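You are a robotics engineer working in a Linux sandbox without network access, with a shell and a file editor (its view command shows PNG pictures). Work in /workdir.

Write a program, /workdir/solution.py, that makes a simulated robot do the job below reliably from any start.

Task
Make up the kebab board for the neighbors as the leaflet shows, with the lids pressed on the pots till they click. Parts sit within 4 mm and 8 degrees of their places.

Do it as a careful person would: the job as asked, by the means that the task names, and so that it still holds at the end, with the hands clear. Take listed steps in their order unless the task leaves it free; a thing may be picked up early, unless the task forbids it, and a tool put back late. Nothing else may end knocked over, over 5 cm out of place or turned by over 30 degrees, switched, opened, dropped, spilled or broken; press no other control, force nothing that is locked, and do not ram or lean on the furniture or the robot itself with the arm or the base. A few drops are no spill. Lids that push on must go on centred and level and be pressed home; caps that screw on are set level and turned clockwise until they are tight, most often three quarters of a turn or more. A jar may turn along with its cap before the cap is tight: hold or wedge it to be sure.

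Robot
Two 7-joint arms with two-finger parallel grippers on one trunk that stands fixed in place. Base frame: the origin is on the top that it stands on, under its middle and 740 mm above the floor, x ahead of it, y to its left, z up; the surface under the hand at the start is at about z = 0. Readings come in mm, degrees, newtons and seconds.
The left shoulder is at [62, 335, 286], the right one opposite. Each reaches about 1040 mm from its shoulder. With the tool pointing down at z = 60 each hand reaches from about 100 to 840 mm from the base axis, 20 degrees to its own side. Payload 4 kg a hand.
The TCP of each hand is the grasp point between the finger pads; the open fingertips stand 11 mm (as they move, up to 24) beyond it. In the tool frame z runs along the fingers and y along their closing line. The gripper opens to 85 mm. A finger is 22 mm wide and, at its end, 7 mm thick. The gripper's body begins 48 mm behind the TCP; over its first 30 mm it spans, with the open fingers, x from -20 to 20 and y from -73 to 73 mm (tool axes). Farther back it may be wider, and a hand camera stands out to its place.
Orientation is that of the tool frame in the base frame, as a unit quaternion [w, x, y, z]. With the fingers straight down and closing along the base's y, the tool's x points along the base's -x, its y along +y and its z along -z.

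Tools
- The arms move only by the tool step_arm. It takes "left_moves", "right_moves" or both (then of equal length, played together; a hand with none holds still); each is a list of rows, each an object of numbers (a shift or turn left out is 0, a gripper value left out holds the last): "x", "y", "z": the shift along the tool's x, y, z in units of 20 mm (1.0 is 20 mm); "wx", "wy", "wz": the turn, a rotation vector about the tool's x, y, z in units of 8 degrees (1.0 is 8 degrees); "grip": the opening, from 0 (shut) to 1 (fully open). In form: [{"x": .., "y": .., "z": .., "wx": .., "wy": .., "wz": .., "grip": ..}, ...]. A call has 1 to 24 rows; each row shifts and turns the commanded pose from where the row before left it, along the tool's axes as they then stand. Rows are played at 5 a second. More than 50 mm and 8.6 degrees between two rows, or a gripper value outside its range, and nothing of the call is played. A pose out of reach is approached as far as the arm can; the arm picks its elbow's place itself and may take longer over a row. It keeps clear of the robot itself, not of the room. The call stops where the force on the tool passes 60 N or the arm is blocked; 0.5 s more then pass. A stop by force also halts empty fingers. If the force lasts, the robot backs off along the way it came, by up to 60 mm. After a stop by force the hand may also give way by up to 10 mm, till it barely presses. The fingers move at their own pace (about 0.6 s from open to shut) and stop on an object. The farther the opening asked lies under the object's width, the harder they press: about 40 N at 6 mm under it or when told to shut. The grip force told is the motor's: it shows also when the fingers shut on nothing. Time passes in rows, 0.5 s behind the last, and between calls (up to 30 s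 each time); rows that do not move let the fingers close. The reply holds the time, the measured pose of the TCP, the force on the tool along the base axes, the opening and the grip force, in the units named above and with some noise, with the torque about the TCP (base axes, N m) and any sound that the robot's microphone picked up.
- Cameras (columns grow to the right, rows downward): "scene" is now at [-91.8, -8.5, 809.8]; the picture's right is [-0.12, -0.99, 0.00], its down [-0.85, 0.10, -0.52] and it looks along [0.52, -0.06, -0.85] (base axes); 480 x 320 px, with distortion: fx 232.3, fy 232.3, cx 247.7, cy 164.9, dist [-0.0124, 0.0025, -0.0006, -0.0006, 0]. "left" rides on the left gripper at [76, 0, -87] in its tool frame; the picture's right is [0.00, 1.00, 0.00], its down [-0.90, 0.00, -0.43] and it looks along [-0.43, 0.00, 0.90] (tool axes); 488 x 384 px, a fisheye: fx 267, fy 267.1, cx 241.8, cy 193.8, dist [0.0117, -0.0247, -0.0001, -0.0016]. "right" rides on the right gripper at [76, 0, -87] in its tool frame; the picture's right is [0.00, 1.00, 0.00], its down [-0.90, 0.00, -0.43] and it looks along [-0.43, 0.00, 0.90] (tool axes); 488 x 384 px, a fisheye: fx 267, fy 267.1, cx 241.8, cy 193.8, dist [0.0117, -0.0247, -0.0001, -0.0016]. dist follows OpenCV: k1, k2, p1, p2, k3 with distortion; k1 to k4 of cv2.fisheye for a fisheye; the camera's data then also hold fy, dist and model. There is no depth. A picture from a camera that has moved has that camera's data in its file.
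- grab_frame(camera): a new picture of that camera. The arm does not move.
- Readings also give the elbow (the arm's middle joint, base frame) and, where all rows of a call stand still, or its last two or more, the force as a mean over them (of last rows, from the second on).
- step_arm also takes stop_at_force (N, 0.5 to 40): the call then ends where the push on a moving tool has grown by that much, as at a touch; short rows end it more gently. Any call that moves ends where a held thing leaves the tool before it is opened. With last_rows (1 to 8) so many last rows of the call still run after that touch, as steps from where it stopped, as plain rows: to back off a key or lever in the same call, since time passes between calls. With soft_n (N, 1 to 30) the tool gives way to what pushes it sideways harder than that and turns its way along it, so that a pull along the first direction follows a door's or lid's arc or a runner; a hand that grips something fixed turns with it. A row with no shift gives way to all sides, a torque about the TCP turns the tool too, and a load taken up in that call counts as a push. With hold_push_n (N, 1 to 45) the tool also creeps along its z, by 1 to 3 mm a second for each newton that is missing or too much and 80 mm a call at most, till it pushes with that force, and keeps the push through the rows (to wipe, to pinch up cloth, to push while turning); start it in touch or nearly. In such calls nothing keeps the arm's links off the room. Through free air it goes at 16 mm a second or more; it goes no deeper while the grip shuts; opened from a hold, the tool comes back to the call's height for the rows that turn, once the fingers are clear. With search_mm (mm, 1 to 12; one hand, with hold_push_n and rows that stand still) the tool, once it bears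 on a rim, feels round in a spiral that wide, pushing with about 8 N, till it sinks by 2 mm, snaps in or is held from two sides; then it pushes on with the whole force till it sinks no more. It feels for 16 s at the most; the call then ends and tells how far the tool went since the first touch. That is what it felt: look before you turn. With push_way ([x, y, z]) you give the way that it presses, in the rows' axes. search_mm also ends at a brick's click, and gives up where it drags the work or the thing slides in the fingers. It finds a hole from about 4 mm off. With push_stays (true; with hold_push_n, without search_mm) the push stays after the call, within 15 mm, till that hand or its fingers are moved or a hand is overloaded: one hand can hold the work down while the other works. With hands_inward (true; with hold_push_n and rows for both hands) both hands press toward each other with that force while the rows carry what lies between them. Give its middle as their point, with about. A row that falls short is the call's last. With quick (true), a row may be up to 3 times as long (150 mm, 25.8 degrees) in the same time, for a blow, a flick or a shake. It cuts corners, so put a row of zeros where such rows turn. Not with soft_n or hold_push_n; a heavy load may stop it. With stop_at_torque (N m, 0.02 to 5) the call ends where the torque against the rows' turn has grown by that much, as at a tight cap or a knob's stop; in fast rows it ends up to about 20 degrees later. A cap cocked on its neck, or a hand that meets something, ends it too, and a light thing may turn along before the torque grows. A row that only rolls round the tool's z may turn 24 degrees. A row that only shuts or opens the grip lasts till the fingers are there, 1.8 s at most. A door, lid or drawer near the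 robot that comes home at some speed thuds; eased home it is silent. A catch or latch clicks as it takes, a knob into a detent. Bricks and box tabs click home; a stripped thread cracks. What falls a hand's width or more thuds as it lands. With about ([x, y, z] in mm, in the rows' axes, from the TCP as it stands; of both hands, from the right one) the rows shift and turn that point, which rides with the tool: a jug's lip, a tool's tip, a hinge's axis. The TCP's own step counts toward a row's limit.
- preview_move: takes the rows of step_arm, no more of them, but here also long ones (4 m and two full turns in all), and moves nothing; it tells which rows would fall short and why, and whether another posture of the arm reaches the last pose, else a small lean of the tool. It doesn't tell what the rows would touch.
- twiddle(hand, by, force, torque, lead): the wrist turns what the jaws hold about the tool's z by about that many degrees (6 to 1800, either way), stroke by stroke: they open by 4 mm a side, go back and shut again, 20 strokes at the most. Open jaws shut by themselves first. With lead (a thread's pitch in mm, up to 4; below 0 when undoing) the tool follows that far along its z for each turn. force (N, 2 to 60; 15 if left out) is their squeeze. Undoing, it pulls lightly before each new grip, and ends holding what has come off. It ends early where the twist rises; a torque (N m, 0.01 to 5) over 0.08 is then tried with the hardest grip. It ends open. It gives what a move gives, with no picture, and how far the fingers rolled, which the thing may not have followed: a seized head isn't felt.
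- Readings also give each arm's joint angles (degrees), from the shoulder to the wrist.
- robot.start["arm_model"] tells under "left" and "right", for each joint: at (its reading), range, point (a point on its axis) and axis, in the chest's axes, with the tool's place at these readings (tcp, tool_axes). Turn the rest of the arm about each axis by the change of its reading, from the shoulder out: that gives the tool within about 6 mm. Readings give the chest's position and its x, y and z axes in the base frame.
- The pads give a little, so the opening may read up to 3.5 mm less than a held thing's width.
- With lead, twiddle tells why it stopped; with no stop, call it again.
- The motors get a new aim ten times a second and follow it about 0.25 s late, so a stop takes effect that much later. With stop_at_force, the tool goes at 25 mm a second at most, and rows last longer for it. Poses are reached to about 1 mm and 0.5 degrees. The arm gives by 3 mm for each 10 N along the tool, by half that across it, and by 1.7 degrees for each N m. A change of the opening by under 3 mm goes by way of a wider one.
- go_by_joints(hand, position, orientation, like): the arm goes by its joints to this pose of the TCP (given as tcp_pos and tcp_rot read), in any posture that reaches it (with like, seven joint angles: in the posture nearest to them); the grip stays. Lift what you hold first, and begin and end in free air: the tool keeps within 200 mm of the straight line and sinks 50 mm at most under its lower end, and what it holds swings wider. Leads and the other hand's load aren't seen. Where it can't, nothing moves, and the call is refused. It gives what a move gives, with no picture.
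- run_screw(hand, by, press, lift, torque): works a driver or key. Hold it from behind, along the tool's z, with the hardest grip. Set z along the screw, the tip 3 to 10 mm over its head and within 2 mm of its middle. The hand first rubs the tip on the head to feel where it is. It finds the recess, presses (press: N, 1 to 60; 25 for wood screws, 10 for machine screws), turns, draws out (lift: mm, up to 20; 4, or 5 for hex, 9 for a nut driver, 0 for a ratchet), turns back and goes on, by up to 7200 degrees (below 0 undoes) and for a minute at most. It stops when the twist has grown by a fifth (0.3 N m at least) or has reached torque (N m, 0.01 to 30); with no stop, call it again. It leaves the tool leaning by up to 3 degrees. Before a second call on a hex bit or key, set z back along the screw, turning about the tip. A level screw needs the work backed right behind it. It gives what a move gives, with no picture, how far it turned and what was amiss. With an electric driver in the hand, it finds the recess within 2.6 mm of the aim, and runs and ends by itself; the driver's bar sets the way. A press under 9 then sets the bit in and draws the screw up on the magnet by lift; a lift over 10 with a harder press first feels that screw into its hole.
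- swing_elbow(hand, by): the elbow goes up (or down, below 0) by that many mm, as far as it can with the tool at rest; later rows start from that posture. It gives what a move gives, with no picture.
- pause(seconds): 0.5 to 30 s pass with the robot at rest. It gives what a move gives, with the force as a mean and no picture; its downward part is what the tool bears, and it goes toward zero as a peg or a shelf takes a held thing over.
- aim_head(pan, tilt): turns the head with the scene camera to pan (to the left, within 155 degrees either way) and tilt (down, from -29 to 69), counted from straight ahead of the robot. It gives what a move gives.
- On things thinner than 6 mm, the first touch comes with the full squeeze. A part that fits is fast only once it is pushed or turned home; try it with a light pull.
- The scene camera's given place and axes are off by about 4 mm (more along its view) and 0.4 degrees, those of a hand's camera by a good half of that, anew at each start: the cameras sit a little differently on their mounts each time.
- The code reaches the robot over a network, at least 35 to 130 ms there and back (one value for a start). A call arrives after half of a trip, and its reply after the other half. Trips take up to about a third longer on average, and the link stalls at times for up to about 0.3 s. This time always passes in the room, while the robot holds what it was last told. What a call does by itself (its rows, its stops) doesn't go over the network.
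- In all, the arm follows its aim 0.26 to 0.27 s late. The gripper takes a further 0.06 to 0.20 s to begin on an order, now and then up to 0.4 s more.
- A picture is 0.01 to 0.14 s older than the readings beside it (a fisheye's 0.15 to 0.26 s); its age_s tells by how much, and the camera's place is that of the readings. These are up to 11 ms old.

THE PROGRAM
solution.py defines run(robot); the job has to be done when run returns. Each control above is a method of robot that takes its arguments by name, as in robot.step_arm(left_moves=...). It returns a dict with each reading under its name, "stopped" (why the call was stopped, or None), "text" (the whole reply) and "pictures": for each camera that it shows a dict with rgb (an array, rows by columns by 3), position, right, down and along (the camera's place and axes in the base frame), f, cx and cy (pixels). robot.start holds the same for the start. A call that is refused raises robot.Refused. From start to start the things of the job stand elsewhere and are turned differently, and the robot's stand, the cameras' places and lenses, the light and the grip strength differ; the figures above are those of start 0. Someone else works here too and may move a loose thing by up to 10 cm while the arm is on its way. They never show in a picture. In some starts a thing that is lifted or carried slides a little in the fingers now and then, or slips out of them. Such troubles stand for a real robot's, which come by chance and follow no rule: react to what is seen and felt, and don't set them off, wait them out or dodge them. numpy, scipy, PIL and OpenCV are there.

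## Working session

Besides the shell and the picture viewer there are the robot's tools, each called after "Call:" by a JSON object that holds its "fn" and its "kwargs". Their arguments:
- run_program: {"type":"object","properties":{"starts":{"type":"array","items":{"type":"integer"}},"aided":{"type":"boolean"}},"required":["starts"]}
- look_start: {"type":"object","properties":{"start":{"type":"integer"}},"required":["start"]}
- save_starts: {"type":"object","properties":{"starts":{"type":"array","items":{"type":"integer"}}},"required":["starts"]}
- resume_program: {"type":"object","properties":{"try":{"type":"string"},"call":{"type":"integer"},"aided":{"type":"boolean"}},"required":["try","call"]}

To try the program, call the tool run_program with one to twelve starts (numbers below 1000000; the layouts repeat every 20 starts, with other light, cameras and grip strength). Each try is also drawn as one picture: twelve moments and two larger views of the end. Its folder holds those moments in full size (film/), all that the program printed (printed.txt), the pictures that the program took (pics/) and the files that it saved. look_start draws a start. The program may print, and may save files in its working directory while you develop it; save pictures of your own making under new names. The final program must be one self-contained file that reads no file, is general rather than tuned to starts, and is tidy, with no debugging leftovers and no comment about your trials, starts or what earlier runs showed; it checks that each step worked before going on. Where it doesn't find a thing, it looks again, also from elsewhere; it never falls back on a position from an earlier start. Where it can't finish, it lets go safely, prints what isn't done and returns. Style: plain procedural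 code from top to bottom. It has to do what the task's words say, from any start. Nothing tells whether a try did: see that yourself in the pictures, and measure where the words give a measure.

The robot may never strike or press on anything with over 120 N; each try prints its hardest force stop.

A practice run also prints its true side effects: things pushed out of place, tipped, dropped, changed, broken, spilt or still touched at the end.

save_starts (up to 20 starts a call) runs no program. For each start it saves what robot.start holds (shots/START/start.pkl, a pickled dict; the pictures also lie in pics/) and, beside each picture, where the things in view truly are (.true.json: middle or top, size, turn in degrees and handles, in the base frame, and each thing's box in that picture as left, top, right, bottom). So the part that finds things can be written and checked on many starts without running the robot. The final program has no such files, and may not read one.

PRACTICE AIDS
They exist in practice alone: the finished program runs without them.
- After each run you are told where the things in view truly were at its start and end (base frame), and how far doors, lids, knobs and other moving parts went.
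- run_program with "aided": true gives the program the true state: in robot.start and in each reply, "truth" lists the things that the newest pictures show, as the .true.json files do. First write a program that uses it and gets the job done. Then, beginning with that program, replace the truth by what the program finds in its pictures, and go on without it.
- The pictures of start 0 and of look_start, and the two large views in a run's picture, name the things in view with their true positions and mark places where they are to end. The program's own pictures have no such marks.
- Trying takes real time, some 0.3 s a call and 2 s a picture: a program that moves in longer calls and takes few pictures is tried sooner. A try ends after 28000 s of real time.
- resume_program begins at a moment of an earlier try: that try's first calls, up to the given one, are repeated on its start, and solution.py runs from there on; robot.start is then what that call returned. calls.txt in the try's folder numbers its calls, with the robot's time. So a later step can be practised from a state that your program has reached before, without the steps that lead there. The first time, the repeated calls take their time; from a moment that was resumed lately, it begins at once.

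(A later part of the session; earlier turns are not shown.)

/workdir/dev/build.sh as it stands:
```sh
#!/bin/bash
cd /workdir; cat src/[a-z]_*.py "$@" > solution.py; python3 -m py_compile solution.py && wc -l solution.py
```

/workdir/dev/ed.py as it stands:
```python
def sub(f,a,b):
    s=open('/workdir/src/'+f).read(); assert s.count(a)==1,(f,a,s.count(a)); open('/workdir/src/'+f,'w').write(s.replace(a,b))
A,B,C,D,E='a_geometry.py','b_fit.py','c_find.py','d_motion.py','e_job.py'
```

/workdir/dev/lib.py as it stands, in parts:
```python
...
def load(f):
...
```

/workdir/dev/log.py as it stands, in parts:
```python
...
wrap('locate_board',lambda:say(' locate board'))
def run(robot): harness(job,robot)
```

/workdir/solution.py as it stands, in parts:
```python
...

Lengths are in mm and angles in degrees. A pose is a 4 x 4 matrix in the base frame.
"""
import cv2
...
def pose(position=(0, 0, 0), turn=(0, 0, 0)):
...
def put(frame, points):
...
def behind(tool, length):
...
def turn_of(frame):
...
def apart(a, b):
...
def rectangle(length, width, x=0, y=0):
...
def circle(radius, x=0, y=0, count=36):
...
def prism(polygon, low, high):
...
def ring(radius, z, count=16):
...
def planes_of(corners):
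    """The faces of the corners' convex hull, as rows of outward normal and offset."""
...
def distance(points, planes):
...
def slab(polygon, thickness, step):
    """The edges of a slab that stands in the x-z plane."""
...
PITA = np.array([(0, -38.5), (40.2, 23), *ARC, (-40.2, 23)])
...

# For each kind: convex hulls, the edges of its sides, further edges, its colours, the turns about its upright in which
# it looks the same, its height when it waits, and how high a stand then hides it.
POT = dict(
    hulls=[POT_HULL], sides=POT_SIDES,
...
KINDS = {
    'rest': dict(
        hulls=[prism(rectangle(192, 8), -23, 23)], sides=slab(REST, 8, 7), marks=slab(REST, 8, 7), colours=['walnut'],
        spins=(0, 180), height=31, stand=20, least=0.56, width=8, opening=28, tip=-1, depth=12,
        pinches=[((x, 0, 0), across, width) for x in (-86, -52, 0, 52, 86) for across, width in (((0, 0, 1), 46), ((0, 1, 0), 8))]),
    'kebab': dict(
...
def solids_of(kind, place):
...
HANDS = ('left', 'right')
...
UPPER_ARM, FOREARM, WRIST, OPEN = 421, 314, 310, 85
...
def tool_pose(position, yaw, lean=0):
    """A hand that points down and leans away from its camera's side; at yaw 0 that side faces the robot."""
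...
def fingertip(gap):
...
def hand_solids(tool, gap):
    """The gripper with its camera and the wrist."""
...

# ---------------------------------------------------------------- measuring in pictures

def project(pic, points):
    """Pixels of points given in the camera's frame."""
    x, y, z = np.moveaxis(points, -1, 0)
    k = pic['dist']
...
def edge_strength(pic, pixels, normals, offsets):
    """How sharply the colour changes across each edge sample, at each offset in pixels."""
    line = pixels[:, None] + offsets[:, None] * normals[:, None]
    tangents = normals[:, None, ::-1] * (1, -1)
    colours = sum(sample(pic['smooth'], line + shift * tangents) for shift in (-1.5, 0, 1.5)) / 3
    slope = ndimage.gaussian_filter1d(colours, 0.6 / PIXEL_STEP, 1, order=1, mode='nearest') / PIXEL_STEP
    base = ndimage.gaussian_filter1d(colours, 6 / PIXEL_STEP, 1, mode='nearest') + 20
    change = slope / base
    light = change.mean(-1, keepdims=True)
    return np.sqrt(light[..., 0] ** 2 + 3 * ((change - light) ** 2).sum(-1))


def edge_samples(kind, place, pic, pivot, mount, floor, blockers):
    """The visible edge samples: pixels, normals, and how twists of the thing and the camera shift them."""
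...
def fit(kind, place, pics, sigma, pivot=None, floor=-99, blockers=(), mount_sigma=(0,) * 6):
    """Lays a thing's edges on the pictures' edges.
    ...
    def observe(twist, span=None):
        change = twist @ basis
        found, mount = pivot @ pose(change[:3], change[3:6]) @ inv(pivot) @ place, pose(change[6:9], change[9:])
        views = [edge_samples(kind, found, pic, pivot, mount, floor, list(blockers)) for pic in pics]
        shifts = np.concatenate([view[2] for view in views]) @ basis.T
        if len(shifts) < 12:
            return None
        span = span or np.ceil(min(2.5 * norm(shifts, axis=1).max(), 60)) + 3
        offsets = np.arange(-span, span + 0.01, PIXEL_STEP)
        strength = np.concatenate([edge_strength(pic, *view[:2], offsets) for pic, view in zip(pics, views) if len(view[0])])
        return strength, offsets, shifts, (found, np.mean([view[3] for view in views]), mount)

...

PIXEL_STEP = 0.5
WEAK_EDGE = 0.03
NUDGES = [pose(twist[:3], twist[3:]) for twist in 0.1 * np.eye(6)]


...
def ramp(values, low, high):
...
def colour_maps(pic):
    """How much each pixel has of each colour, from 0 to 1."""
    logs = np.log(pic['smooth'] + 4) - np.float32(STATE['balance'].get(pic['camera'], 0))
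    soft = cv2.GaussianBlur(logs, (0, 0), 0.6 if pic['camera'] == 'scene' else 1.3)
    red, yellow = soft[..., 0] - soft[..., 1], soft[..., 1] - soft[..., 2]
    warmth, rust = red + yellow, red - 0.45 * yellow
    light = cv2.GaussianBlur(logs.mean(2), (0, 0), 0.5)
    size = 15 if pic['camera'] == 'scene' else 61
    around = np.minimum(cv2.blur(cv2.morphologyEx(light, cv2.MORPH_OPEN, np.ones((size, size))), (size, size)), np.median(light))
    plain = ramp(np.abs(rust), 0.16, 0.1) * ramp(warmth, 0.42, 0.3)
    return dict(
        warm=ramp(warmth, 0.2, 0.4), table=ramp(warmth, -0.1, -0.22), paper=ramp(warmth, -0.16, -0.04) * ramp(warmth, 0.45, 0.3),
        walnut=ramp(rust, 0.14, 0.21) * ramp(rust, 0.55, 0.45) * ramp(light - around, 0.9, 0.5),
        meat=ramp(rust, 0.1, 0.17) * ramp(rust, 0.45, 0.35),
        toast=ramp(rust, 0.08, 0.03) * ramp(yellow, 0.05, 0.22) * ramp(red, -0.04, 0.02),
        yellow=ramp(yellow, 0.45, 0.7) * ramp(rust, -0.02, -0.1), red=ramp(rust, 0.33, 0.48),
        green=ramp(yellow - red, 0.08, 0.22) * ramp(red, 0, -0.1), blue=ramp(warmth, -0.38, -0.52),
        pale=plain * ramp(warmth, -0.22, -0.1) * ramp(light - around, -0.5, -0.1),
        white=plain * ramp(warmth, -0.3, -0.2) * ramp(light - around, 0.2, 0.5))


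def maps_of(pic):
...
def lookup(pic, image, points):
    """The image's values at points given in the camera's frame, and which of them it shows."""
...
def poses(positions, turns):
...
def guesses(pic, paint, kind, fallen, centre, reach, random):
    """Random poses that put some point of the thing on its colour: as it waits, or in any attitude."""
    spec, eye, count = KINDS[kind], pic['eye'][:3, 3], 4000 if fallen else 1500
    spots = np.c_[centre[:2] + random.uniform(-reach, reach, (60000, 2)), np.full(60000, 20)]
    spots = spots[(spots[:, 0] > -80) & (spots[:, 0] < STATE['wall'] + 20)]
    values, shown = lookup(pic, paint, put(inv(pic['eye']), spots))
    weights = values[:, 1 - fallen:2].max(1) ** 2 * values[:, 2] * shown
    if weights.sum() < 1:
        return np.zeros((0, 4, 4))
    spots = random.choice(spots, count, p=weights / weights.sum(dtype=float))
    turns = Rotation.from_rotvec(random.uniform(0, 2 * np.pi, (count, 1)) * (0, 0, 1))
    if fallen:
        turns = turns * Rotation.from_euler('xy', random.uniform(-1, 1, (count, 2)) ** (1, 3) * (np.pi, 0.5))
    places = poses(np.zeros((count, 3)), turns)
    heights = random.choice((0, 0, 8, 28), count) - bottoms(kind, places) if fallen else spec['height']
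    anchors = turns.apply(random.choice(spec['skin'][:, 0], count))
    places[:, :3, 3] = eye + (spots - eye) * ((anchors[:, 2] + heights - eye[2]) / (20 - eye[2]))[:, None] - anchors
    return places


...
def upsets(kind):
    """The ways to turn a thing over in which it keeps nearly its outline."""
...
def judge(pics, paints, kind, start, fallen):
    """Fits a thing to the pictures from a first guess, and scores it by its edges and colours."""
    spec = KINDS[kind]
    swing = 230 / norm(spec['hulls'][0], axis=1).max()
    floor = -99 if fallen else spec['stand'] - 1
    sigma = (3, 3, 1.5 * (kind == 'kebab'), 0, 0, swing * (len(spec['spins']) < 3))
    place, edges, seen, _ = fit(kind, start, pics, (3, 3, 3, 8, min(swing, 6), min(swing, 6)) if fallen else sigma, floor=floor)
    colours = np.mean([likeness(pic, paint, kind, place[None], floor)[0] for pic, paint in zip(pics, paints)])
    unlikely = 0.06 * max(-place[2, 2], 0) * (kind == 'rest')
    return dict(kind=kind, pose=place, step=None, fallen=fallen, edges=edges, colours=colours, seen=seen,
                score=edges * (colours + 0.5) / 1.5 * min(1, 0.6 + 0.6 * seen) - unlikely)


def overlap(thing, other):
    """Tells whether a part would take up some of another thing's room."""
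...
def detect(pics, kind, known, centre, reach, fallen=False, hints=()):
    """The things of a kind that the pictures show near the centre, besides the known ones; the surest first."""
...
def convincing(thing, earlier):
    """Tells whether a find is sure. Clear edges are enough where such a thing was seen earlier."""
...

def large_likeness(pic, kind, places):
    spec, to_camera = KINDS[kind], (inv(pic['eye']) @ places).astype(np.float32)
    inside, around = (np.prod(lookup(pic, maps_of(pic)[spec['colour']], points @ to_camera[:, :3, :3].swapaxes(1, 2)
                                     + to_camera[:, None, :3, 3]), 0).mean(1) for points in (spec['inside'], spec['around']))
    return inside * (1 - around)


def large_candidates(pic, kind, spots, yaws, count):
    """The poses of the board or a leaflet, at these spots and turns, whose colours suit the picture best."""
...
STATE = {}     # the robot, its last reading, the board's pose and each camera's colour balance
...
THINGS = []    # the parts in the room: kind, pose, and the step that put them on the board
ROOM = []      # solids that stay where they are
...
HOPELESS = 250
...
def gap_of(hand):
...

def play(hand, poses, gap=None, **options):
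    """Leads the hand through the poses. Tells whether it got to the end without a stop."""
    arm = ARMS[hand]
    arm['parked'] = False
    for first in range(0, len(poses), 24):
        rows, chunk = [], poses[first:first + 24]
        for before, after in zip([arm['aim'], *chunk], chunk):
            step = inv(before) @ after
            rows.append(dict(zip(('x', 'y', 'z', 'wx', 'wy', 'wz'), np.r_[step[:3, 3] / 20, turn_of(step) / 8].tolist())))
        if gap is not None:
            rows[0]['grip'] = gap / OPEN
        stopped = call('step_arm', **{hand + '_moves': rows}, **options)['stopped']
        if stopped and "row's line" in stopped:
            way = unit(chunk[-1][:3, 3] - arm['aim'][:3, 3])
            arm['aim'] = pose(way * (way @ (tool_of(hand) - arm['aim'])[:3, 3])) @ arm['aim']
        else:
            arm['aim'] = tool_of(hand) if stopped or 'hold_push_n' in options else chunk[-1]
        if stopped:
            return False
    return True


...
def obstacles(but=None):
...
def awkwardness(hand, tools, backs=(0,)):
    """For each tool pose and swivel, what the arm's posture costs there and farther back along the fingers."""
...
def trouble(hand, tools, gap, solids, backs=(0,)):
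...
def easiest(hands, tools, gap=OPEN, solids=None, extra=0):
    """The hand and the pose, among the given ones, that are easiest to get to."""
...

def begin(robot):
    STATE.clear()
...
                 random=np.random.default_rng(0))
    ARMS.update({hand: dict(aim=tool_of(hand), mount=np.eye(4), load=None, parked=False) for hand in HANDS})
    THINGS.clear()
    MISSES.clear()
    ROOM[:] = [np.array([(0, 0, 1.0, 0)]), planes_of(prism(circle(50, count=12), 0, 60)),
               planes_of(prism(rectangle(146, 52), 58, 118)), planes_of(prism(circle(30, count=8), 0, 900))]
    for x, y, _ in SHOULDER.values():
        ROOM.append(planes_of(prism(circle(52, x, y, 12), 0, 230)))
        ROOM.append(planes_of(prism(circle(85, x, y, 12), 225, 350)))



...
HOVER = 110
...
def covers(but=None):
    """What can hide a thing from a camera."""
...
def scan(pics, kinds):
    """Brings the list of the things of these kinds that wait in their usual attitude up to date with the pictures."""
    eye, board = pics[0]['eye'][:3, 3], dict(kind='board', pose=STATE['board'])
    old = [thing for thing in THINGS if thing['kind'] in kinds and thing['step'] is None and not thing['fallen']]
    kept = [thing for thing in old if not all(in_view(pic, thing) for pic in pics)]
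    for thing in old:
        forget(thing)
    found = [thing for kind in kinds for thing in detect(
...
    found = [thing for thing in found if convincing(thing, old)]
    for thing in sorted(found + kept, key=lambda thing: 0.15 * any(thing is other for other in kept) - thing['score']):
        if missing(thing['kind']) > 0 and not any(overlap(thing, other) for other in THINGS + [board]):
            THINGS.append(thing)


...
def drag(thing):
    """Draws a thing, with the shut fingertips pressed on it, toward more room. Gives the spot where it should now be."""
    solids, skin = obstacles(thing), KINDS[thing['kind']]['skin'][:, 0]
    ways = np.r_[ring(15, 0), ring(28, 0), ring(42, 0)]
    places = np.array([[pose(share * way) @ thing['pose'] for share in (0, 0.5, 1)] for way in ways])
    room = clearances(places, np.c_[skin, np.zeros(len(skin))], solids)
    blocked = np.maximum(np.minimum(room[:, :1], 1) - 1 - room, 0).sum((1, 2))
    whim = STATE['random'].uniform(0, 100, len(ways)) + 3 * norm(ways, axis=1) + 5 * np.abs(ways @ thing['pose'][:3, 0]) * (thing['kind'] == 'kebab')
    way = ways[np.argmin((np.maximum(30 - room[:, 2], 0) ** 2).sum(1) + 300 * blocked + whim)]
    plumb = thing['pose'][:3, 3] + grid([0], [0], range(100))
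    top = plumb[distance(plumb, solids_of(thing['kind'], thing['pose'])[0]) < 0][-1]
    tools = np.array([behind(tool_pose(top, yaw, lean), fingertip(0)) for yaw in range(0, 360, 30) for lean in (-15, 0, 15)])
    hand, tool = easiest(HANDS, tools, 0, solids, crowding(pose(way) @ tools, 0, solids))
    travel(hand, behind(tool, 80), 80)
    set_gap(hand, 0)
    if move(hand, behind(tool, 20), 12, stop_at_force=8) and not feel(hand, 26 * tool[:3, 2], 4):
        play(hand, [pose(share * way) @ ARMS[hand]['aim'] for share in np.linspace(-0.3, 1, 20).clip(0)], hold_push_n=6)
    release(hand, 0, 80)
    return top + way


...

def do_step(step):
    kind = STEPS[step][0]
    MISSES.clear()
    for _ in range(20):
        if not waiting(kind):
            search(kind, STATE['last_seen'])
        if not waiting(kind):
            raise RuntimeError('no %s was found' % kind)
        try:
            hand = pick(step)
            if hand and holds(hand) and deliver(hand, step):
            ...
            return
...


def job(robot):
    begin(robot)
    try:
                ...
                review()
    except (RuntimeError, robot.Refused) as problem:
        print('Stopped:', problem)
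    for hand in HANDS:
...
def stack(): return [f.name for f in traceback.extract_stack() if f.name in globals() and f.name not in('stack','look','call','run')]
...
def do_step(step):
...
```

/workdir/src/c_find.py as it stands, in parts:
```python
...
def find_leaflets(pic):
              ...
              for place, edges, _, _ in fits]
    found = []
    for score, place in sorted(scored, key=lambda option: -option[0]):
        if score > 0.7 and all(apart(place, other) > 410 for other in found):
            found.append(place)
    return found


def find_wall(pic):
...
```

```bash
cd /workdir && for r in 019 020; do grep -h -E "fit measure (rice|tzatziki|harissa)" runs/${r}_*/log.txt | awk '{print ($9==0)?"zero":"ok"}' | sort | uniq -c; done; grep -h -E "fit measure (rice|tzatziki|harissa)" runs/020_start46/log.txt | cut -c1-150 | head -24
```

```text
    253 ok
     35 zero
    179 ok
     19 zero
[295 t586 p63]   fit measure rice n1 q 0.65 v 0.89 moved [0.1 0.  0.2 0.1 0.2 0. ] err [-0.3  0.1  0.1] tilt 0/1
[295 t586 p63]   fit measure rice n1 q 0.65 v 0.89 moved [ 0.7 -0.2  7.7 -0.  -0.1  0. ] err [ 0.3  0.3 -0.4] tilt 0/1
[295 t586 p63]   fit measure rice n1 q 0.51 v 0.88 moved [ 3.7 -1.3  7.8 -1.1 -3.6 -0. ] err [ 3.5  1.  -8.3] tilt 4/1
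[298 t590 p64]   fit measure rice n1 q 0.68 v 0.89 moved [ 0.1  0.1 -0.2  0.1  0.2  0. ] err [-0.5  0.6 -0.4] tilt 0/0
[298 t590 p64]   fit measure rice n1 q 0.67 v 0.89 moved [0.5 0.1 7.4 0.1 0.  0. ] err [-0.1  0.7 -0.8] tilt 0/0
[298 t590 p64]   fit measure rice n1 q 0.50 v 0.88 moved [ 4.7 -0.8  6.  -1.3 -5.4  0. ] err [  3.9   2.4 -10.2] tilt 6/0
[325 t635 p68]   fit measure tzatziki n1 q 0.69 v 0.89 moved [ 0.  -0.  -0.4 -0.2 -0.  -0. ] err [ 0.6  0.3 -0.7] tilt 0/0
[325 t635 p68]   fit measure tzatziki n1 q 0.69 v 0.89 moved [-0.   0.2  7.4 -0.2 -0.  -0. ] err [ 0.5  0.2 -0.9] tilt 0/0
[325 t635 p68]   fit measure tzatziki n1 q 0.45 v 0.89 moved [ 0.2  2.6  7.5  4.3 -0.1  0. ] err [-1.3 -1.5 -8.8] tilt 5/0
[328 t640 p69]   fit measure tzatziki n1 q 0.75 v 0.89 moved [ 0.  -0.1 -0.  -0.2 -0.  -0. ] err [ 0.2 -0.2 -0.4] tilt 1/1
[328 t640 p69]   fit measure tzatziki n1 q 0.74 v 0.89 moved [ 0.1  0.1  7.8 -0.1 -0.  -0. ] err [ 0.1 -0.4 -0.6] tilt 0/1
[328 t640 p69]   fit measure tzatziki n1 q 0.46 v 0.89 moved [ 0.2  2.1  8.1  4.2 -0.1 -0. ] err [-1.4 -1.8 -8.3] tilt 4/1
[355 t686 p73]   fit measure harissa n1 q 0.67 v 0.89 moved [-0.   0.   0.4  0.1  0.2  0. ] err [-0.4 -0.4  0.5] tilt 0/0
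[355 t686 p73]   fit measure harissa n1 q 0.67 v 0.89 moved [ 0.2 -0.2  8.1 -0.   0.1  0. ] err [-0.2 -0.7  0.2] tilt 0/0
[355 t686 p73]   fit measure harissa n1 q 0.45 v 0.89 moved [ 3.  -3.4  6.6 -4.2 -4.  -0. ] err [ 1.9 -4.4 -9.3] tilt 6/0
[358 t691 p74]   fit measure harissa n1 q 0.70 v 0.89 moved [-0.1  0.2  0.2  0.   0.   0. ] err [-0.1  0.2  0.3] tilt 0/0
[358 t691 p74]   fit measure harissa n1 q 0.70 v 0.89 moved [ 0.1 -0.1  7.9 -0.1 -0.   0. ] err [ 0.  -0.1 -0. ] tilt 0/0
[358 t691 p74]   fit measure harissa n1 q 0.44 v 0.89 moved [ 3.  -3.2  6.6 -4.3 -4.2 -0. ] err [ 2.2 -3.7 -9.4] tilt 6/0
[414 t790 p84]   fit measure rice n1 q 0.88 v 0.62 moved [ 0.4 -0.5  0.   0.   0.   0. ] err [0.  0.2 0. ] tilt 0/0
[417 t794 p85]   fit measure rice n1 q 0.00 v 0.00 moved [-0.  0.  0.  0.  0. -0.] err [-0.3 -0.1  0. ] tilt 0/0
[444 t838 p89]   fit measure tzatziki n1 q 0.84 v 0.61 moved [-0.3  0.9  0.   0.   0.  -0. ] err [ 0.8 -0.   0. ] tilt 0/0
[447 t843 p90]   fit measure tzatziki n1 q 0.00 v 0.00 moved [ 0. -0.  0.  0.  0.  0.] err [0.9 0.2 0. ] tilt 0/0
[473 t881 p94]   fit measure harissa n1 q 0.82 v 1.00 moved [ 0.5  0.1  0.   0.   0.  -0. ] err [ 0.7 -0.6  0. ] tilt 0/0
[476 t886 p95]   fit measure harissa n1 q 0.85 v 0.24 moved [ 0.7 -0.   0.   0.   0.   0. ] err [ 1.2 -0.6  0. ] tilt 0/0
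```

```bash
cd /workdir && cp -r src dev/src_v4 && awk 'length>120 {print FILENAME":"FNR": "$0}' src/*.py | sed 's#src/##'
```

```text
a_geometry.py:158:     return np.stack([(random.dirichlet((1, 1, 1), count)[..., None] * faces[chosen]).sum(1), hull.equations[chosen, :3]], 1)
a_geometry.py:192:         pinches=[((x, 0, 0), across, width) for x in (-86, -52, 0, 52, 86) for across, width in (((0, 0, 1), 46), ((0, 1, 0), 8))]),
a_geometry.py:194:         hulls=[put(LYING, np.r_[prism(circle(14.5, count=8), -48, 48), prism(circle(9, count=8), -56, 56)]), prism(rectangle(200, 4), -2, 2)],
a_geometry.py:207:         hulls=[put(ON_EDGE, prism([PITA[0], *ARC[::3]], -4.5, 4.5))], sides=slab(PITA, 8, 5), marks=slab(PITA, 8, 5), colours=['toast'],
a_geometry.py:209:         pinches=[((-11.7 * side, 0, 7), (0.837 * side, 0, -0.547), 68) for side in (1, -1)] + [((0, 0, -8), (0, 1, 0), 9)]),
a_geometry.py:214: KINDS['lid']['skin'] = np.array([(point, (0, 0, side)) for side, radius in ((1, 26.7), (-1, 28)) for point in ring(radius, 5 * side, 24)])
a_geometry.py:262:     return np.degrees(np.stack([np.arctan2(turns[..., 1, 2], turns[..., 0, 2]), np.arccos(np.clip(turns[..., 2, 2], -1, 1)),
a_geometry.py:321:         balls += [(x, side * out, tip - back, 14) for x in (-6, 6) for out, back in ((y + 14, 54), (y / 2 + 35, 72), (52, 94))]
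b_fit.py:105:         strength = np.concatenate([edge_strength(pic, *view[:2], offsets) for pic, view in zip(pics, views) if len(view[0])])
c_find.py:20:     around = np.minimum(cv2.blur(cv2.morphologyEx(light, cv2.MORPH_OPEN, np.ones((size, size))), (size, size)), np.median(light))
c_find.py:24:         warm=ramp(warmth, 0.2, 0.4), table=ramp(tint, -0.08, -0.18), paper=ramp(tint, -0.16, -0.06) * ramp(tint, 0.35, 0.2),
c_find.py:52:         points = put(inv(pic['eye']) @ thing['pose'], np.r_[spec['edges'][:, 0] * (thing['kind'] != 'kebab'), spec['hulls'][0]])
c_find.py:76:         values, shown = lookup(pic, paint, np.einsum('pij,pj->pi', turns[pairs], points.astype(np.float32)) + shifts[pairs])
c_find.py:85:     inside = np.bincount(pairs, weights * share * free, count) / (np.bincount(pairs, weights * (0.4 + 0.6 * free), count) + 1e-6)
c_find.py:92:     return inside * (1 - 0.8 * np.bincount(pairs, values.max(1) * free, count) / (np.bincount(pairs, minlength=count) + 1e-6))
c_find.py:128:     places = np.concatenate([guesses(pic, paint, kind, fallen, centre, reach, random) for pic, paint in zip(pics, paints)])
c_find.py:157:         turned = np.minimum(norm(ends - ends[best], axis=1), norm(ends + ends[best], axis=1)) + norm(tops - tops[best], axis=1)
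c_find.py:172:     changes = [pose((x, 0, 0)) for x in {'rest': (-50, -30, -15, 15, 30, 50), 'kebab': (-24, -12, 12, 24), 'pita': (-12, 12)}.get(kind, ())]
c_find.py:174:         tilts = [pose(turn=side * axis) for side in (20, -20, 10, -10) for axis in np.eye(3)[:1 if kind == 'rest' else 2]]
c_find.py:191:     shapes = [[np.interp(xs, (end - taper, end, end + 0.3), (1, 0.16, 0)) for end in np.arange(94, 106, 0.25)] for taper in (0.5, 12.5)]
c_find.py:208:     place, edges, seen, _ = fit(kind, start, pics, (3, 3, 3, 8, min(swing, 6), min(swing, 6)) if fallen else sigma, floor=floor)
c_find.py:217:     depths = distance(put(inv(other['pose']) @ thing['pose'], KINDS[thing['kind']]['skin'][:, 0]), planes_of(KINDS[other['kind']]['hulls'][0]))
c_find.py:218:     return (depths < 2).mean() > (0.25 if thing['kind'] == other['kind'] else 0.08) or apart(thing['pose'], other['pose']) < 22
c_find.py:230:         if thing['score'] > 0.25 and len(found) < (2 if fallen else 6) and not any(overlap(thing, other) for other in found):
c_find.py:242:     if spare > 0.05 and any(other['kind'] == thing['kind'] and apart(other['pose'], thing['pose']) < 5 for other in earlier):
c_find.py:250:                                      + to_camera[:, None, :3, 3]), 0).mean(1) for points in (spec['inside'], spec['around']))
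c_find.py:256:     scores = np.array([large_likeness(pic, kind, poses(spots, Rotation.from_euler('z', yaw, degrees=True))) for yaw in yaws])
c_find.py:274:     fits = [fit('leaflet', place, [pic], (10, 10, 0, 0, 0, 3)) for place in large_candidates(pic, 'leaflet', spots, range(-20, 21, 4), 5)]
c_find.py:275:     scored = [(edges + 0.2 * large_likeness(pic, 'leaflet', place[None])[0] + 0.15 * (abs(place - STATE['board'])[1, 3] < 100), place)
d_motion.py:61:             rows.append(dict(zip(('x', 'y', 'z', 'wx', 'wy', 'wz'), np.r_[step[:3, 3] / 20, turn_of(step) / 8].tolist())))
d_motion.py:129:     return hand_solids(tool, gap_of(hand)) + [forearm] + (solids_of(load['kind'], tool @ load['in_hand']) if load else [])
d_motion.py:269:     hand, tool = easiest(hands, [tool_pose(target, yaw, lean) @ pose((-30, 0, -height)) for yaw in yaws for lean in leans])
d_motion.py:276:     STATE.update(robot=robot, reading=robot.start, clicked=False, balance={}, wall=800, leaflets=[], scene_mount=np.eye(4),
e_job.py:48:         pics, kind, THINGS + [board], eye, 1.1 * eye[2], hints=[other['pose'] for other in old if other['kind'] == kind])]
e_job.py:104:     ROOM.extend([np.array([(-1.0, 0, 0, STATE['wall'])]), planes_of(prism(rectangle(110, 3000, STATE['wall']), 200, 240))])
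e_job.py:194:             grip = pose(turn=(roll, 0, 0)) @ tool_pose((along + 16 * slope, 0, spec['tip'] + 11 * abs(slope) + rise), 0, lean)
e_job.py:202:             frame = pose(middle, Rotation.align_vectors([side * np.array(across)], [(0, 1, 0)])[0].as_rotvec(degrees=True))
e_job.py:208:                     yield behind(tool, fingertip(width) - past), width, slant ** 2 / 60 + 20 - 2 * past + (middle[0] / 20) ** 2
e_job.py:234:             options.append(dict(cost=cost.min(), hand=hand, grip=spins[cost.argmin()] @ grip, width=spec['width'], opening=spec['opening']))
e_job.py:246:             pinches += [dict(cost=cost[0] + awkwardness(hand, tool, (0, HOVER)).min(), hand=hand, grip=grip, width=width, opening=opening)
e_job.py:269:         costs = cost + (giving + trouble(taker, places @ grip, OPEN, solids, (0, HOVER))) / 2 + np.maximum(300 - wrists, 0) ** 2 / 100
e_job.py:295:         place, edges, _, _ = fit(kind, thing['pose'], [pic], (0.3 if kind == 'pita' else 3, 3, 0.7, 0, 0, 2), floor=KINDS[kind]['stand'] - 1)
e_job.py:334:     """Draws a thing, with the shut fingertips pressed on it, toward more room. Gives the spot where it should now be."""
e_job.py:340:     whim = STATE['random'].uniform(0, 100, len(ways)) + 3 * norm(ways, axis=1) + 5 * np.abs(ways @ thing['pose'][:3, 0]) * (thing['kind'] == 'kebab')
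e_job.py:344:     tools = np.array([behind(tool_pose(top, yaw, lean), fingertip(0)) for yaw in range(0, 360, 30) for lean in (-15, 0, 15)])
e_job.py:409:         starts = [tool @ pose((0, 0, slide)) @ load['in_hand'] @ upset for slide in (0, 6, 12) for upset in (np.eye(4), *upsets(load['kind']))]
e_job.py:518:     rivals = [fit(kind, place @ upset, pics, sigma, floor=28, blockers=covers(thing))[1] for upset in upsets(kind) if thing['fallen']]
```

```bash
cd /workdir && cat > /tmp/e6.py <<'EOF'
exec(open('/workdir/dev/ed.py').read())
# ---- geometry
sub(A,"    return np.stack([(random.dirichlet((1, 1, 1), count)[..., None] * faces[chosen]).sum(1), hull.equations[chosen, :3]], 1)",
"    points = (random.dirichlet((1, 1, 1), count)[..., None] * faces[chosen]).sum(1)\n    return np.stack([points, hull.equations[chosen, :3]], 1)")
sub(A,"""# For each kind: convex hulls, the edges of its sides, further edges, its colours, the turns about its upright in which
# it looks the same, its height when it waits, and how high a stand then hides it.
""","""# What is known of each kind of part:
#   hulls, sides, marks   its convex hulls, the edges of its sides, and further edges that show
#   colours, least        its side and top colours, and the share of its edges that a find must have
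#   spins                 the turns about its upright in which it looks the same
#   height, stand         the height of its middle while it waits, and how high a stand then hides it
#   width, opening, tip   its width in the usual grip, the fingers' opening for it, and the fingertips' height on it
#   depth                 how deep it sinks into its seat
#   pinches               other ways to hold it: a point, a closing line and a width
""")
sub(A,"""        pinches=[((x, 0, 0), across, width) for x in (-86, -52, 0, 52, 86) for across, width in (((0, 0, 1), 46), ((0, 1, 0), 8))]),""",
"""        pinches=[((x, 0, 0), across, width) for x in (-86, -52, 0, 52, 86)
                 for across, width in (((0, 0, 1), 46), ((0, 1, 0), 8))]),""")
sub(A,"""prism(circle(9, count=8), -56, 56)]), prism(rectangle(200, 4), -2, 2)],""","""prism(circle(9, count=8), -56, 56)]),
               prism(rectangle(200, 4), -2, 2)],""")
sub(A,"""-4.5, 4.5))], sides=slab(PITA, 8, 5), marks=slab(PITA, 8, 5), colours=['toast'],""","""-4.5, 4.5))],
        sides=slab(PITA, 8, 5), marks=slab(PITA, 8, 5), colours=['toast'],""")
sub(A,"""        pinches=[((-11.7 * side, 0, 7), (0.837 * side, 0, -0.547), 68) for side in (1, -1)] + [((0, 0, -8), (0, 1, 0), 9)]),""",
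"""        pinches=[((-11.7, 0, 7), (0.837, 0, -0.547), 68), ((11.7, 0, 7), (-0.837, 0, -0.547), 68),
                 ((0, 0, -8), (0, 1, 0), 9)]),""")
sub(A,"""KINDS['lid']['skin'] = np.array([(point, (0, 0, side)) for side, radius in ((1, 26.7), (-1, 28)) for point in ring(radius, 5 * side, 24)])""",
"""KINDS['lid']['skin'] = np.array([(point, (0, 0, side)) for side, radius in ((1, 26.7), (-1, 28))
                                 for point in ring(radius, 5 * side, 24)])""")
sub(A,"""np.arctan2(turns[..., 1, 2], turns[..., 0, 2]), np.arccos(""","""np.arctan2(turns[..., 1, 2], turns[..., 0, 2]),
                                np.arccos(""")
sub(A,"""for x in (-6, 6) for out, back in ((y + 14, 54),""","""for x in (-6, 6)
                  for out, back in ((y + 14, 54),""")
# ---- fit
sub(B,"""        strength = np.concatenate([edge_strength(pic, *view[:2], offsets) for pic, view in zip(pics, views) if len(view[0])])""",
"""        strength = np.concatenate([edge_strength(pic, *view[:2], offsets)
                                   for pic, view in zip(pics, views) if len(view[0])])""")
consts="""PIXEL_STEP = 0.5
WEAK_EDGE = 0.03
NUDGES = [pose(twist[:3], twist[3:]) for twist in 0.1 * np.eye(6)]
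"""
sub(B,"\n\n"+consts,"")
sub(B,"\n# ---------------------------------------------------------------- measuring in pictures\n\n","\n\n# ---------------------------------------------------------------- measuring in pictures\n\n"+consts+"\n\n")
# ---- find
sub(C,"""    around = np.minimum(cv2.blur(cv2.morphologyEx(light, cv2.MORPH_OPEN, np.ones((size, size))), (size, size)), np.median(light))""",
"""    ground = cv2.blur(cv2.morphologyEx(light, cv2.MORPH_OPEN, np.ones((size, size))), (size, size))
    shine = light - np.minimum(ground, np.median(light))""")
s=open('/workdir/src/'+C).read(); assert s.count('light - around')==3; open('/workdir/src/'+C,'w').write(s.replace('light - around','shine'))
sub(C,"""table=ramp(tint, -0.08, -0.18), paper=""","""table=ramp(tint, -0.08, -0.18),
        paper=""")
sub(C,"""        points = put(inv(pic['eye']) @ thing['pose'], np.r_[spec['edges'][:, 0] * (thing['kind'] != 'kebab'), spec['hulls'][0]])""",
"""        outline = np.r_[spec['edges'][:, 0] * (thing['kind'] != 'kebab'), spec['hulls'][0]]
        points = put(inv(pic['eye']) @ thing['pose'], outline)""")
sub(C,"""        values, shown = lookup(pic, paint, np.einsum('pij,pj->pi', turns[pairs], points.astype(np.float32)) + shifts[pairs])""",
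"""        turned = np.einsum('pij,pj->pi', turns[pairs], points.astype(np.float32))
        values, shown = lookup(pic, paint, turned + shifts[pairs])""")
sub(C,"""    inside = np.bincount(pairs, weights * share * free, count) / (np.bincount(pairs, weights * (0.4 + 0.6 * free), count) + 1e-6)""",
"""    total = np.bincount(pairs, weights * (0.4 + 0.6 * free), count) + 1e-6
    inside = np.bincount(pairs, weights * share * free, count) / total""")
sub(C,"""    return inside * (1 - 0.8 * np.bincount(pairs, values.max(1) * free, count) / (np.bincount(pairs, minlength=count) + 1e-6))""",
"""    outside = np.bincount(pairs, values.max(1) * free, count) / (np.bincount(pairs, minlength=count) + 1e-6)
    return inside * (1 - 0.8 * outside)""")
sub(C,"""reach, random) for pic, paint in zip(pics, paints)])""","""reach, random)
                             for pic, paint in zip(pics, paints)])""")
sub(C,"""norm(ends + ends[best], axis=1)) + norm(tops - tops[best], axis=1)""","""norm(ends + ends[best], axis=1))
        turned += norm(tops - tops[best], axis=1)""")
sub(C,"""    changes = [pose((x, 0, 0)) for x in {'rest': (-50, -30, -15, 15, 30, 50), 'kebab': (-24, -12, 12, 24), 'pita': (-12, 12)}.get(kind, ())]""",
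"""    slides = {'rest': (-50, -30, -15, 15, 30, 50), 'kebab': (-24, -12, 12, 24), 'pita': (-12, 12)}
    changes = [pose((x, 0, 0)) for x in slides.get(kind, ())]""")
sub(C,"""        tilts = [pose(turn=side * axis) for side in (20, -20, 10, -10) for axis in np.eye(3)[:1 if kind == 'rest' else 2]]""",
"""        axes = np.eye(3)[:1 if kind == 'rest' else 2]
        tilts = [pose(turn=side * axis) for side in (20, -20, 10, -10) for axis in axes]""")
sub(C,"""np.arange(94, 106, 0.25)] for taper""","""np.arange(94, 106, 0.25)]
              for taper""")
sub(C,"""    sigma = (3, 3, 1.5 * (kind == 'kebab'), 0, 0, swing * (len(spec['spins']) < 3))
    place, edges, seen, _ = fit(kind, start, pics, (3, 3, 3, 8, min(swing, 6), min(swing, 6)) if fallen else sigma, floor=floor)""",
"""    if fallen:
        sigma = (3, 3, 3, 8, min(swing, 6), min(swing, 6))
    else:
        sigma = (3, 3, 1.5 * (kind == 'kebab'), 0, 0, swing * (len(spec['spins']) < 3))
    place, edges, seen, _ = fit(kind, start, pics, sigma, floor=floor)""")
sub(C,"""    depths = distance(put(inv(other['pose']) @ thing['pose'], KINDS[thing['kind']]['skin'][:, 0]), planes_of(KINDS[other['kind']]['hulls'][0]))
    return (depths < 2).mean() > (0.25 if thing['kind'] == other['kind'] else 0.08) or apart(thing['pose'], other['pose']) < 22""",
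"""    points = put(inv(other['pose']) @ thing['pose'], KINDS[thing['kind']]['skin'][:, 0])
    share = (distance(points, planes_of(KINDS[other['kind']]['hulls'][0])) < 2).mean()
    return share > (0.25 if thing['kind'] == other['kind'] else 0.08) or apart(thing['pose'], other['pose']) < 22""")
sub(C,"""        if thing['score'] > 0.25 and len(found) < (2 if fallen else 6) and not any(overlap(thing, other) for other in found):
            for change""","""        if thing['score'] <= 0.25 or len(found) == (2 if fallen else 6):
            break
        if not any(overlap(thing, other) for other in found):
            for change""")
sub(C,"""    if spare > 0.05 and any(other['kind'] == thing['kind'] and apart(other['pose'], thing['pose']) < 5 for other in earlier):
        return True""","""    known = any(other['kind'] == thing['kind'] and apart(other['pose'], thing['pose']) < 5 for other in earlier)
    if known and spare > 0.05:
        return True""")
sub(C,"""def large_likeness(pic, kind, places):
    spec, to_camera = KINDS[kind], (inv(pic['eye']) @ places).astype(np.float32)
    inside, around = (np.prod(lookup(pic, maps_of(pic)[spec['colour']], points @ to_camera[:, :3, :3].swapaxes(1, 2)
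                                     + to_camera[:, None, :3, 3]), 0).mean(1) for points in (spec['inside'], spec['around']))
""","""def large_likeness(pic, kind, places):
    \"\"\"How well the colours on and around it suit the board or a leaflet at each pose, from 0 to 1.\"\"\"
    spec, to_camera = KINDS[kind], (inv(pic['eye']) @ places).astype(np.float32)
    turns, shifts, image = to_camera[:, :3, :3].swapaxes(1, 2), to_camera[:, None, :3, 3], maps_of(pic)[spec['colour']]
    inside, around = (np.prod(lookup(pic, image, spec[key] @ turns + shifts), 0).mean(1) for key in ('inside', 'around'))
""".replace("    inside, around = (np.prod(lookup(pic, image, spec[key] @ turns + shifts), 0).mean(1) for key in ('inside', 'around'))","    inside, around = (np.prod(lookup(pic, image, points @ turns + shifts), 0).mean(1)\n                      for points in (spec['inside'], spec['around']))"))
sub(C,"""yaw, degrees=True))) for yaw in yaws])""","""yaw, degrees=True)))
                       for yaw in yaws])""")
sub(C,"""    fits = [fit('leaflet', place, [pic], (10, 10, 0, 0, 0, 3)) for place in large_candidates(pic, 'leaflet', spots, range(-20, 21, 4), 5)]
    scored = [(edges + 0.2 * large_likeness(pic, 'leaflet', place[None])[0] + 0.15 * (abs(place - STATE['board'])[1, 3] < 100), place)
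              for place, edges, _, _ in fits]
    found = []
""","""    scored, found = [], []
    for start in large_candidates(pic, 'leaflet', spots, range(-20, 21, 4), 5):
        place, edges, _, _ = fit('leaflet', start, [pic], (10, 10, 0, 0, 0, 3))
        behind_board = abs(place[1, 3] - STATE['board'][1, 3]) < 100
        scored.append((edges + 0.2 * large_likeness(pic, 'leaflet', place[None])[0] + 0.15 * behind_board, place))
""")
# ---- motion
sub(D,"""            rows.append(dict(zip(('x', 'y', 'z', 'wx', 'wy', 'wz'), np.r_[step[:3, 3] / 20, turn_of(step) / 8].tolist())))""",
"""            values = np.r_[step[:3, 3] / 20, turn_of(step) / 8].tolist()
            rows.append(dict(zip(('x', 'y', 'z', 'wx', 'wy', 'wz'), values)))""")
sub(D,"""    return hand_solids(tool, gap_of(hand)) + [forearm] + (solids_of(load['kind'], tool @ load['in_hand']) if load else [])""",
"""    held = solids_of(load['kind'], tool @ load['in_hand']) if load else []
    return hand_solids(tool, gap_of(hand)) + [forearm] + held""")
sub(D,"""    hand, tool = easiest(hands, [tool_pose(target, yaw, lean) @ pose((-30, 0, -height)) for yaw in yaws for lean in leans])""",
"""    tools = [tool_pose(target, yaw, lean) @ pose((-30, 0, -height)) for yaw in yaws for lean in leans]
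    hand, tool = easiest(hands, tools)""")
sub(D,"""def begin(robot):
    STATE.clear()
    STATE.update(robot=robot, reading=robot.start, clicked=False, balance={}, wall=800, leaflets=[], scene_mount=np.eye(4),
                 random=np.random.default_rng(0))""","""def begin(robot):
    \"\"\"Starts with an empty room: the table's top and the robot's own trunk and shoulders.\"\"\"
    STATE.clear()
    STATE.update(robot=robot, reading=robot.start, clicked=False, balance={}, wall=800, leaflets=[],
                 scene_mount=np.eye(4), random=np.random.default_rng(0))""")
# ---- job
sub(E,"""    found = [thing for kind in kinds for thing in detect(
        pics, kind, THINGS + [board], eye, 1.1 * eye[2], hints=[other['pose'] for other in old if other['kind'] == kind])]
    found = [thing for thing in found if convincing(thing, old)]
    for thing in sorted(found + kept, key=lambda thing: 0.15 * any(thing is other for other in kept) - thing['score']):
""","""    found = []
    for kind in kinds:
        hints = [thing['pose'] for thing in old if thing['kind'] == kind]
        found += detect(pics, kind, THINGS + [board], eye, 1.1 * eye[2], hints=hints)
    found = [thing for thing in found if convincing(thing, old)]
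    for thing in sorted(found + kept, key=lambda thing: 0.15 * any(thing is other for other in kept) - thing['score']):
""")
sub(E,"""    ROOM.extend([np.array([(-1.0, 0, 0, STATE['wall'])]), planes_of(prism(rectangle(110, 3000, STATE['wall']), 200, 240))])""",
"""    wall, sill = np.array([(-1.0, 0, 0, STATE['wall'])]), prism(rectangle(110, 3000, STATE['wall']), 200, 240)
    ROOM.extend([wall, planes_of(sill)])""")
sub(E,"""            grip = pose(turn=(roll, 0, 0)) @ tool_pose((along + 16 * slope, 0, spec['tip'] + 11 * abs(slope) + rise), 0, lean)""",
"""            tips = (along + 16 * slope, 0, spec['tip'] + 11 * abs(slope) + rise)
            grip = pose(turn=(roll, 0, 0)) @ tool_pose(tips, 0, lean)""")
sub(E,"""            frame = pose(middle, Rotation.align_vectors([side * np.array(across)], [(0, 1, 0)])[0].as_rotvec(degrees=True))""",
"""            turn = Rotation.align_vectors([side * np.array(across)], [(0, 1, 0)])[0]
            frame = pose(middle, turn.as_rotvec(degrees=True))""")
sub(E,"""                    yield behind(tool, fingertip(width) - past), width, slant ** 2 / 60 + 20 - 2 * past + (middle[0] / 20) ** 2""",
"""                    cost = slant ** 2 / 60 + 20 - 2 * past + (middle[0] / 20) ** 2
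                    yield behind(tool, fingertip(width) - past), width, cost""")
sub(E,"""grip=spins[cost.argmin()] @ grip, width=spec['width'], opening=spec['opening']))""","""grip=spins[cost.argmin()] @ grip,
                                width=spec['width'], opening=spec['opening']))""")
sub(E,"""            pinches += [dict(cost=cost[0] + awkwardness(hand, tool, (0, HOVER)).min(), hand=hand, grip=grip, width=width, opening=opening)
                        for hand in HANDS if cost[0] < 2 * HOPELESS]""","""            pinches += [dict(cost=cost[0] + awkwardness(hand, tool, (0, HOVER)).min(), hand=hand, grip=grip,
                             width=width, opening=opening) for hand in HANDS if cost[0] < 2 * HOPELESS]""")
sub(E,"""        costs = cost + (giving + trouble(taker, places @ grip, OPEN, solids, (0, HOVER))) / 2 + np.maximum(300 - wrists, 0) ** 2 / 100""",
"""        taking = trouble(taker, places @ grip, OPEN, solids, (0, HOVER))
        costs = cost + (giving + taking) / 2 + np.maximum(300 - wrists, 0) ** 2 / 100""")
sub(E,"""        place, edges, _, _ = fit(kind, thing['pose'], [pic], (0.3 if kind == 'pita' else 3, 3, 0.7, 0, 0, 2), floor=KINDS[kind]['stand'] - 1)""",
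"""        sigma = (0.3 if kind == 'pita' else 3, 3, 0.7, 0, 0, 2)
        place, edges, _, _ = fit(kind, thing['pose'], [pic], sigma, floor=KINDS[kind]['stand'] - 1)""")
sub(E,'''Draws a thing, with the shut fingertips pressed on it, toward more room. Gives the spot where it should now be.''','''Draws a thing toward more room with the shut fingertips. Gives the spot where it should now be.''')
sub(E,"""    whim = STATE['random'].uniform(0, 100, len(ways)) + 3 * norm(ways, axis=1) + 5 * np.abs(ways @ thing['pose'][:3, 0]) * (thing['kind'] == 'kebab')
    way = ways[np.argmin((np.maximum(30 - room[:, 2], 0) ** 2).sum(1) + 300 * blocked + whim)]""",
"""    costs = (np.maximum(30 - room[:, 2], 0) ** 2).sum(1) + 300 * blocked + 3 * norm(ways, axis=1)
    costs += 5 * np.abs(ways @ thing['pose'][:3, 0]) * (thing['kind'] == 'kebab')
    way = ways[np.argmin(costs + STATE['random'].uniform(0, 100, len(ways)))]""")
sub(E,"""fingertip(0)) for yaw in range(0, 360, 30) for lean in (-15, 0, 15)])""","""fingertip(0))
                      for yaw in range(0, 360, 30) for lean in (-15, 0, 15)])""")
sub(E,"""@ upset for slide in (0, 6, 12) for upset in""","""@ upset
                  for slide in (0, 6, 12) for upset in""")
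sub(E,"""blockers=covers(thing))[1] for upset in upsets(kind) if thing['fallen']]""","""blockers=covers(thing))[1]
              for upset in upsets(kind) if thing['fallen']]""")
sub(E,"def job(robot):\n","def run(robot):\n")
sub(E,"""def do_step(step):
""","""def do_step(step):
    \"\"\"Picks up a part, sets it in its place and checks it; starts over where any of that fails.\"\"\"
""")
sub(E,"""    except (RuntimeError, robot.Refused) as problem:
        print('Stopped:', problem)""","""    except Exception as problem:
        print('Stopped:', problem)""")
EOF
python /tmp/e6.py && sed -i 's/^def run(robot): harness(job,robot)/_job=run\ndef run(robot): harness(_job,robot)/' dev/log.py && awk 'length>120 {print FILENAME":"FNR": "$0}' src/*.py; dev/build.sh; python - <<'EOF'
import ast,re
s=open('/workdir/solution.py').read(); t=ast.parse(s)
names=[n.name for n in t.body if isinstance(n,ast.FunctionDef)]+[x.id for n in t.body if isinstance(n,ast.Assign) for a in n.targets for x in ast.walk(a) if isinstance(x,ast.Name) and isinstance(x.ctx,ast.Store)]
used={n.id for n in ast.walk(t) if isinstance(n,ast.Name) and isinstance(n.ctx,ast.Load)}
print('unused',[n for n in names if n not in used])
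for f in [n for n in ast.walk(t) if isinstance(n,ast.FunctionDef)]:
    st={n.id for n in ast.walk(f) if isinstance(n,ast.Name) and isinstance(n.ctx,ast.Store)}|{a.arg for a in f.args.args}
    ld={n.id for n in ast.walk(f) if isinstance(n,ast.Name) and isinstance(n.ctx,ast.Load)}
    if st-ld-{'_'}: print(f.name,'unused locals',st-ld-{'_'})
    sh=st&set(names)
    if sh: print(f.name,'shadows',sh)
print(re.findall(r'\n{4,}',s), len(re.findall(r'[^\n]\n\n# ---',s)))
EOF
python dev/id.py rest 019:36:22; python dev/m3.py pita 019:34:91; python dev/lf2.py | head -8
```

```text
1685 solution.py
unused ['run']
edge_strength shadows {'shift'}
fit shadows {'view'}
play shadows {'poses'}
drag shadows {'skin'}
observe shadows {'view'}
['\n\n\n\n', '\n\n\n\n', '\n\n\n\n'] 1
019:36:22 [485.0, 254.0, 30.0] 22 -105.0
   False ['[491. 252.  31.] t0 e0.43 c0.59 s0.311']
   True ['[485. 254.  30.] t21 e0.64 c0.88 s0.589']
   upset [483. 254.  31.] t155 e0.66 c0.90 s0.559
019:34:91 ['do_step', 'pick'] hints [array([ 439., -373.,   47.]), array([ 445., -459.,   47.])]
     [ 446. -457.   47.] 0.86 0.80 1.00 0.74
     [ 438. -359.   47.] 0.85 0.51 1.00 0.57
   truth [355.0, -113.0, 47.0] 0 -> [ 355. -113.   47.] 0.00 0.00 0.00 0.00
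   truth [438.0, -359.0, 47.0] 0 -> [ 438. -359.   47.] 0.85 0.51 1.00 0.57
   truth [446.0, -459.0, 47.0] 0 -> [ 446. -457.   47.] 0.86 0.79 1.00 0.74
/007_start0 board 0.84 4 wall 732 | [513  -3] 0.89* | [525 878] 0.78* | [ 502 -209] 0.68 | [394 449] 0.45
016_start20 board 0.85 7 wall 732 | [508  -2] 0.98* | [513 877] 0.93* | [ 498 -375] 0.67 | [517 664] 0.62
020_start40 board 0.84 10 wall 736 | [510  -4] 0.95* | [523 874] 0.88* | [ 500 -379] 0.66 | [394 449] 0.50
/007_start1 board 0.80 5 wall 740 | [509  -7] 0.99* | [527 893] 0.93* | [ 509 -259] 0.64 | [493 304] 0.58
016_start21 board 0.87 5 wall 736 | [523 892] 0.98* | [514  -7] 0.95* | [ 516 -383] 0.61 | [508 240] 0.60
020_start41 board 0.80 3 wall 736 | [508  -7] 0.89* | [528 889] 0.88* | [ 508 -224] 0.68 | [545 612] 0.52
/008_start2 board 0.83 10 wall 744 | [469   3] 1.01* | [532 504] 0.61 | [ 473 -374] 0.54 | [582 166] 0.53
017_start22 board 0.87 2 wall 740 | [468   1] 0.98* | [476 210] 0.67 | [ 478 -373] 0.63 | [ 565 -184] 0.49
```

```bash
cd /workdir && cat > /tmp/e7.py <<'EOF'
exec(open('/workdir/dev/ed.py').read())
sub(B,"line + shift * tangents) for shift in","line + along * tangents) for along in")
sub(B,"""        views = [edge_samples(kind, found, pic, pivot, mount, floor, list(blockers)) for pic in pics]
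        shifts = np.concatenate([view[2] for view in views]) @ basis.T
""","""        pixels, normals, shifts, shares = zip(*[edge_samples(kind, found, pic, pivot, mount, floor, list(blockers))
                                                for pic in pics])
        shifts = np.concatenate(shifts) @ basis.T
""")
sub(B,"""        strength = np.concatenate([edge_strength(pic, *view[:2], offsets)
                                   for pic, view in zip(pics, views) if len(view[0])])
        return strength, offsets, shifts, (found, np.mean([view[3] for view in views]), mount)""",
"""        strength = np.concatenate([edge_strength(pic, spots, across, offsets)
                                   for pic, spots, across in zip(pics, pixels, normals) if len(spots)])
        return strength, offsets, shifts, (found, np.mean(shares), mount)""")
sub(D,'''def play(hand, poses, gap=None, **options):
    """Leads the hand through the poses.''','''def play(hand, path, gap=None, **options):
    """Leads the hand through a path of poses.''')
sub(D,"""range(0, len(poses), 24):
        rows, chunk = [], poses[first""","""range(0, len(path), 24):
        rows, chunk = [], path[first""")
sub(E,"solids, skin = obstacles(thing)","solids, points = obstacles(thing)")
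sub(E,"np.c_[skin, np.zeros(len(skin))]","np.c_[points, np.zeros(len(points))]")
sub(A,'''Lengths are in mm and angles in degrees. A pose is a 4 x 4 matrix in the base frame.
''','''The parts are found by their colours and measured by laying their known edges on the pictures. Each one is picked up,
lowered by touch into its seat and checked there. One that falls is looked for, picked up as it lies and, if need be,
turned by passing it to the other hand.

Lengths are in mm and angles in degrees. A pose is a 4 x 4 matrix in the base frame.
''')
import glob
for f in sorted(glob.glob('/workdir/src/[a-z]_*.py')):
    s=open(f).read().strip('\n')+'\n'
    open(f,'w').write(s if 'a_geo' in f else '\n\n'+s)
EOF
python /tmp/e7.py; grep -n "gap=" src/*.py | grep -v def; grep -n "play(" src/*.py; dev/build.sh; awk 'length>120' solution.py; grep -n "^#\|  # " solution.py | cut -c1-150; python dev/id.py rest 019:36:22
```

```text
src/d_motion.py:54:def play(hand, path, gap=None, **options):
src/d_motion.py:87:    return play(hand, [blend(start, goal, (i + 1) / count) for i in range(count)], **options)
src/e_job.py:360:        play(hand, [pose(share * way) @ ARMS[hand]['aim'] for share in np.linspace(-0.3, 1, 20).clip(0)], hold_push_n=6)
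src/e_job.py:496:            play(hand, [ARMS[hand]['aim']] * 8, hold_push_n=18)
1688 solution.py
17:# ---------------------------------------------------------------- geometry
104:# ---------------------------------------------------------------- edges
106:# An edge sample is a point, a tangent and two normals. It shows to an eye that both normals face.
166:# ---------------------------------------------------------------- the kit
186:# What is known of each kind of part:
187:#   hulls, sides, marks   its convex hulls, the edges of its sides, and further edges that show
188:#   colours, least        its side and top colours, and the share of its edges that a find must have
189:#   spins                 the turns about its upright in which it looks the same
190:#   height, stand         the height of its middle while it waits, and how high a stand then hides it
191:#   width, opening, tip   its width in the usual grip, the fingers' opening for it, and the fingertips' height on it
192:#   depth                 how deep it sinks into its seat
193:#   pinches               other ways to hold it: a point, a closing line and a width
232:# The two large things have points that show their colour, and points around them that do not.
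244:# The leaflet's steps, each with its place on the board. The skewers' points lie on the rice's side.
256:# ---------------------------------------------------------------- the robot's shape
264:# For each joint: its lowest angle, the range in which it is at ease, and its highest angle.
346:# ---------------------------------------------------------------- measuring in pictures
480:# ---------------------------------------------------------------- finding things in pictures
800:# ---------------------------------------------------------------- talking to the robot
802:STATE = {}     # the robot, its last reading, the board's pose and each camera's colour balance
803:ARMS = {}      # for each hand: its commanded pose, its camera's correction, its load and whether it is parked
804:THINGS = []    # the parts in the room: kind, pose, and the step that put them on the board
805:ROOM = []      # solids that stay where they are
806:MISSES = []    # the tool poses at which a grip came to nothing
906:# ---------------------------------------------------------------- planning motions
1090:# ---------------------------------------------------------------- keeping track of the room
1252:# ---------------------------------------------------------------- choosing a grip
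1381:# ---------------------------------------------------------------- picking up
1530:# ---------------------------------------------------------------- setting down
1608:# ---------------------------------------------------------------- checking the work
1644:# ---------------------------------------------------------------- the job
019:36:22 [485.0, 254.0, 30.0] 22 -105.0
   False ['[491. 252.  31.] t0 e0.43 c0.59 s0.311']
   True ['[485. 254.  30.] t21 e0.64 c0.88 s0.589']
   upset [483. 254.  31.] t155 e0.66 c0.90 s0.559
```

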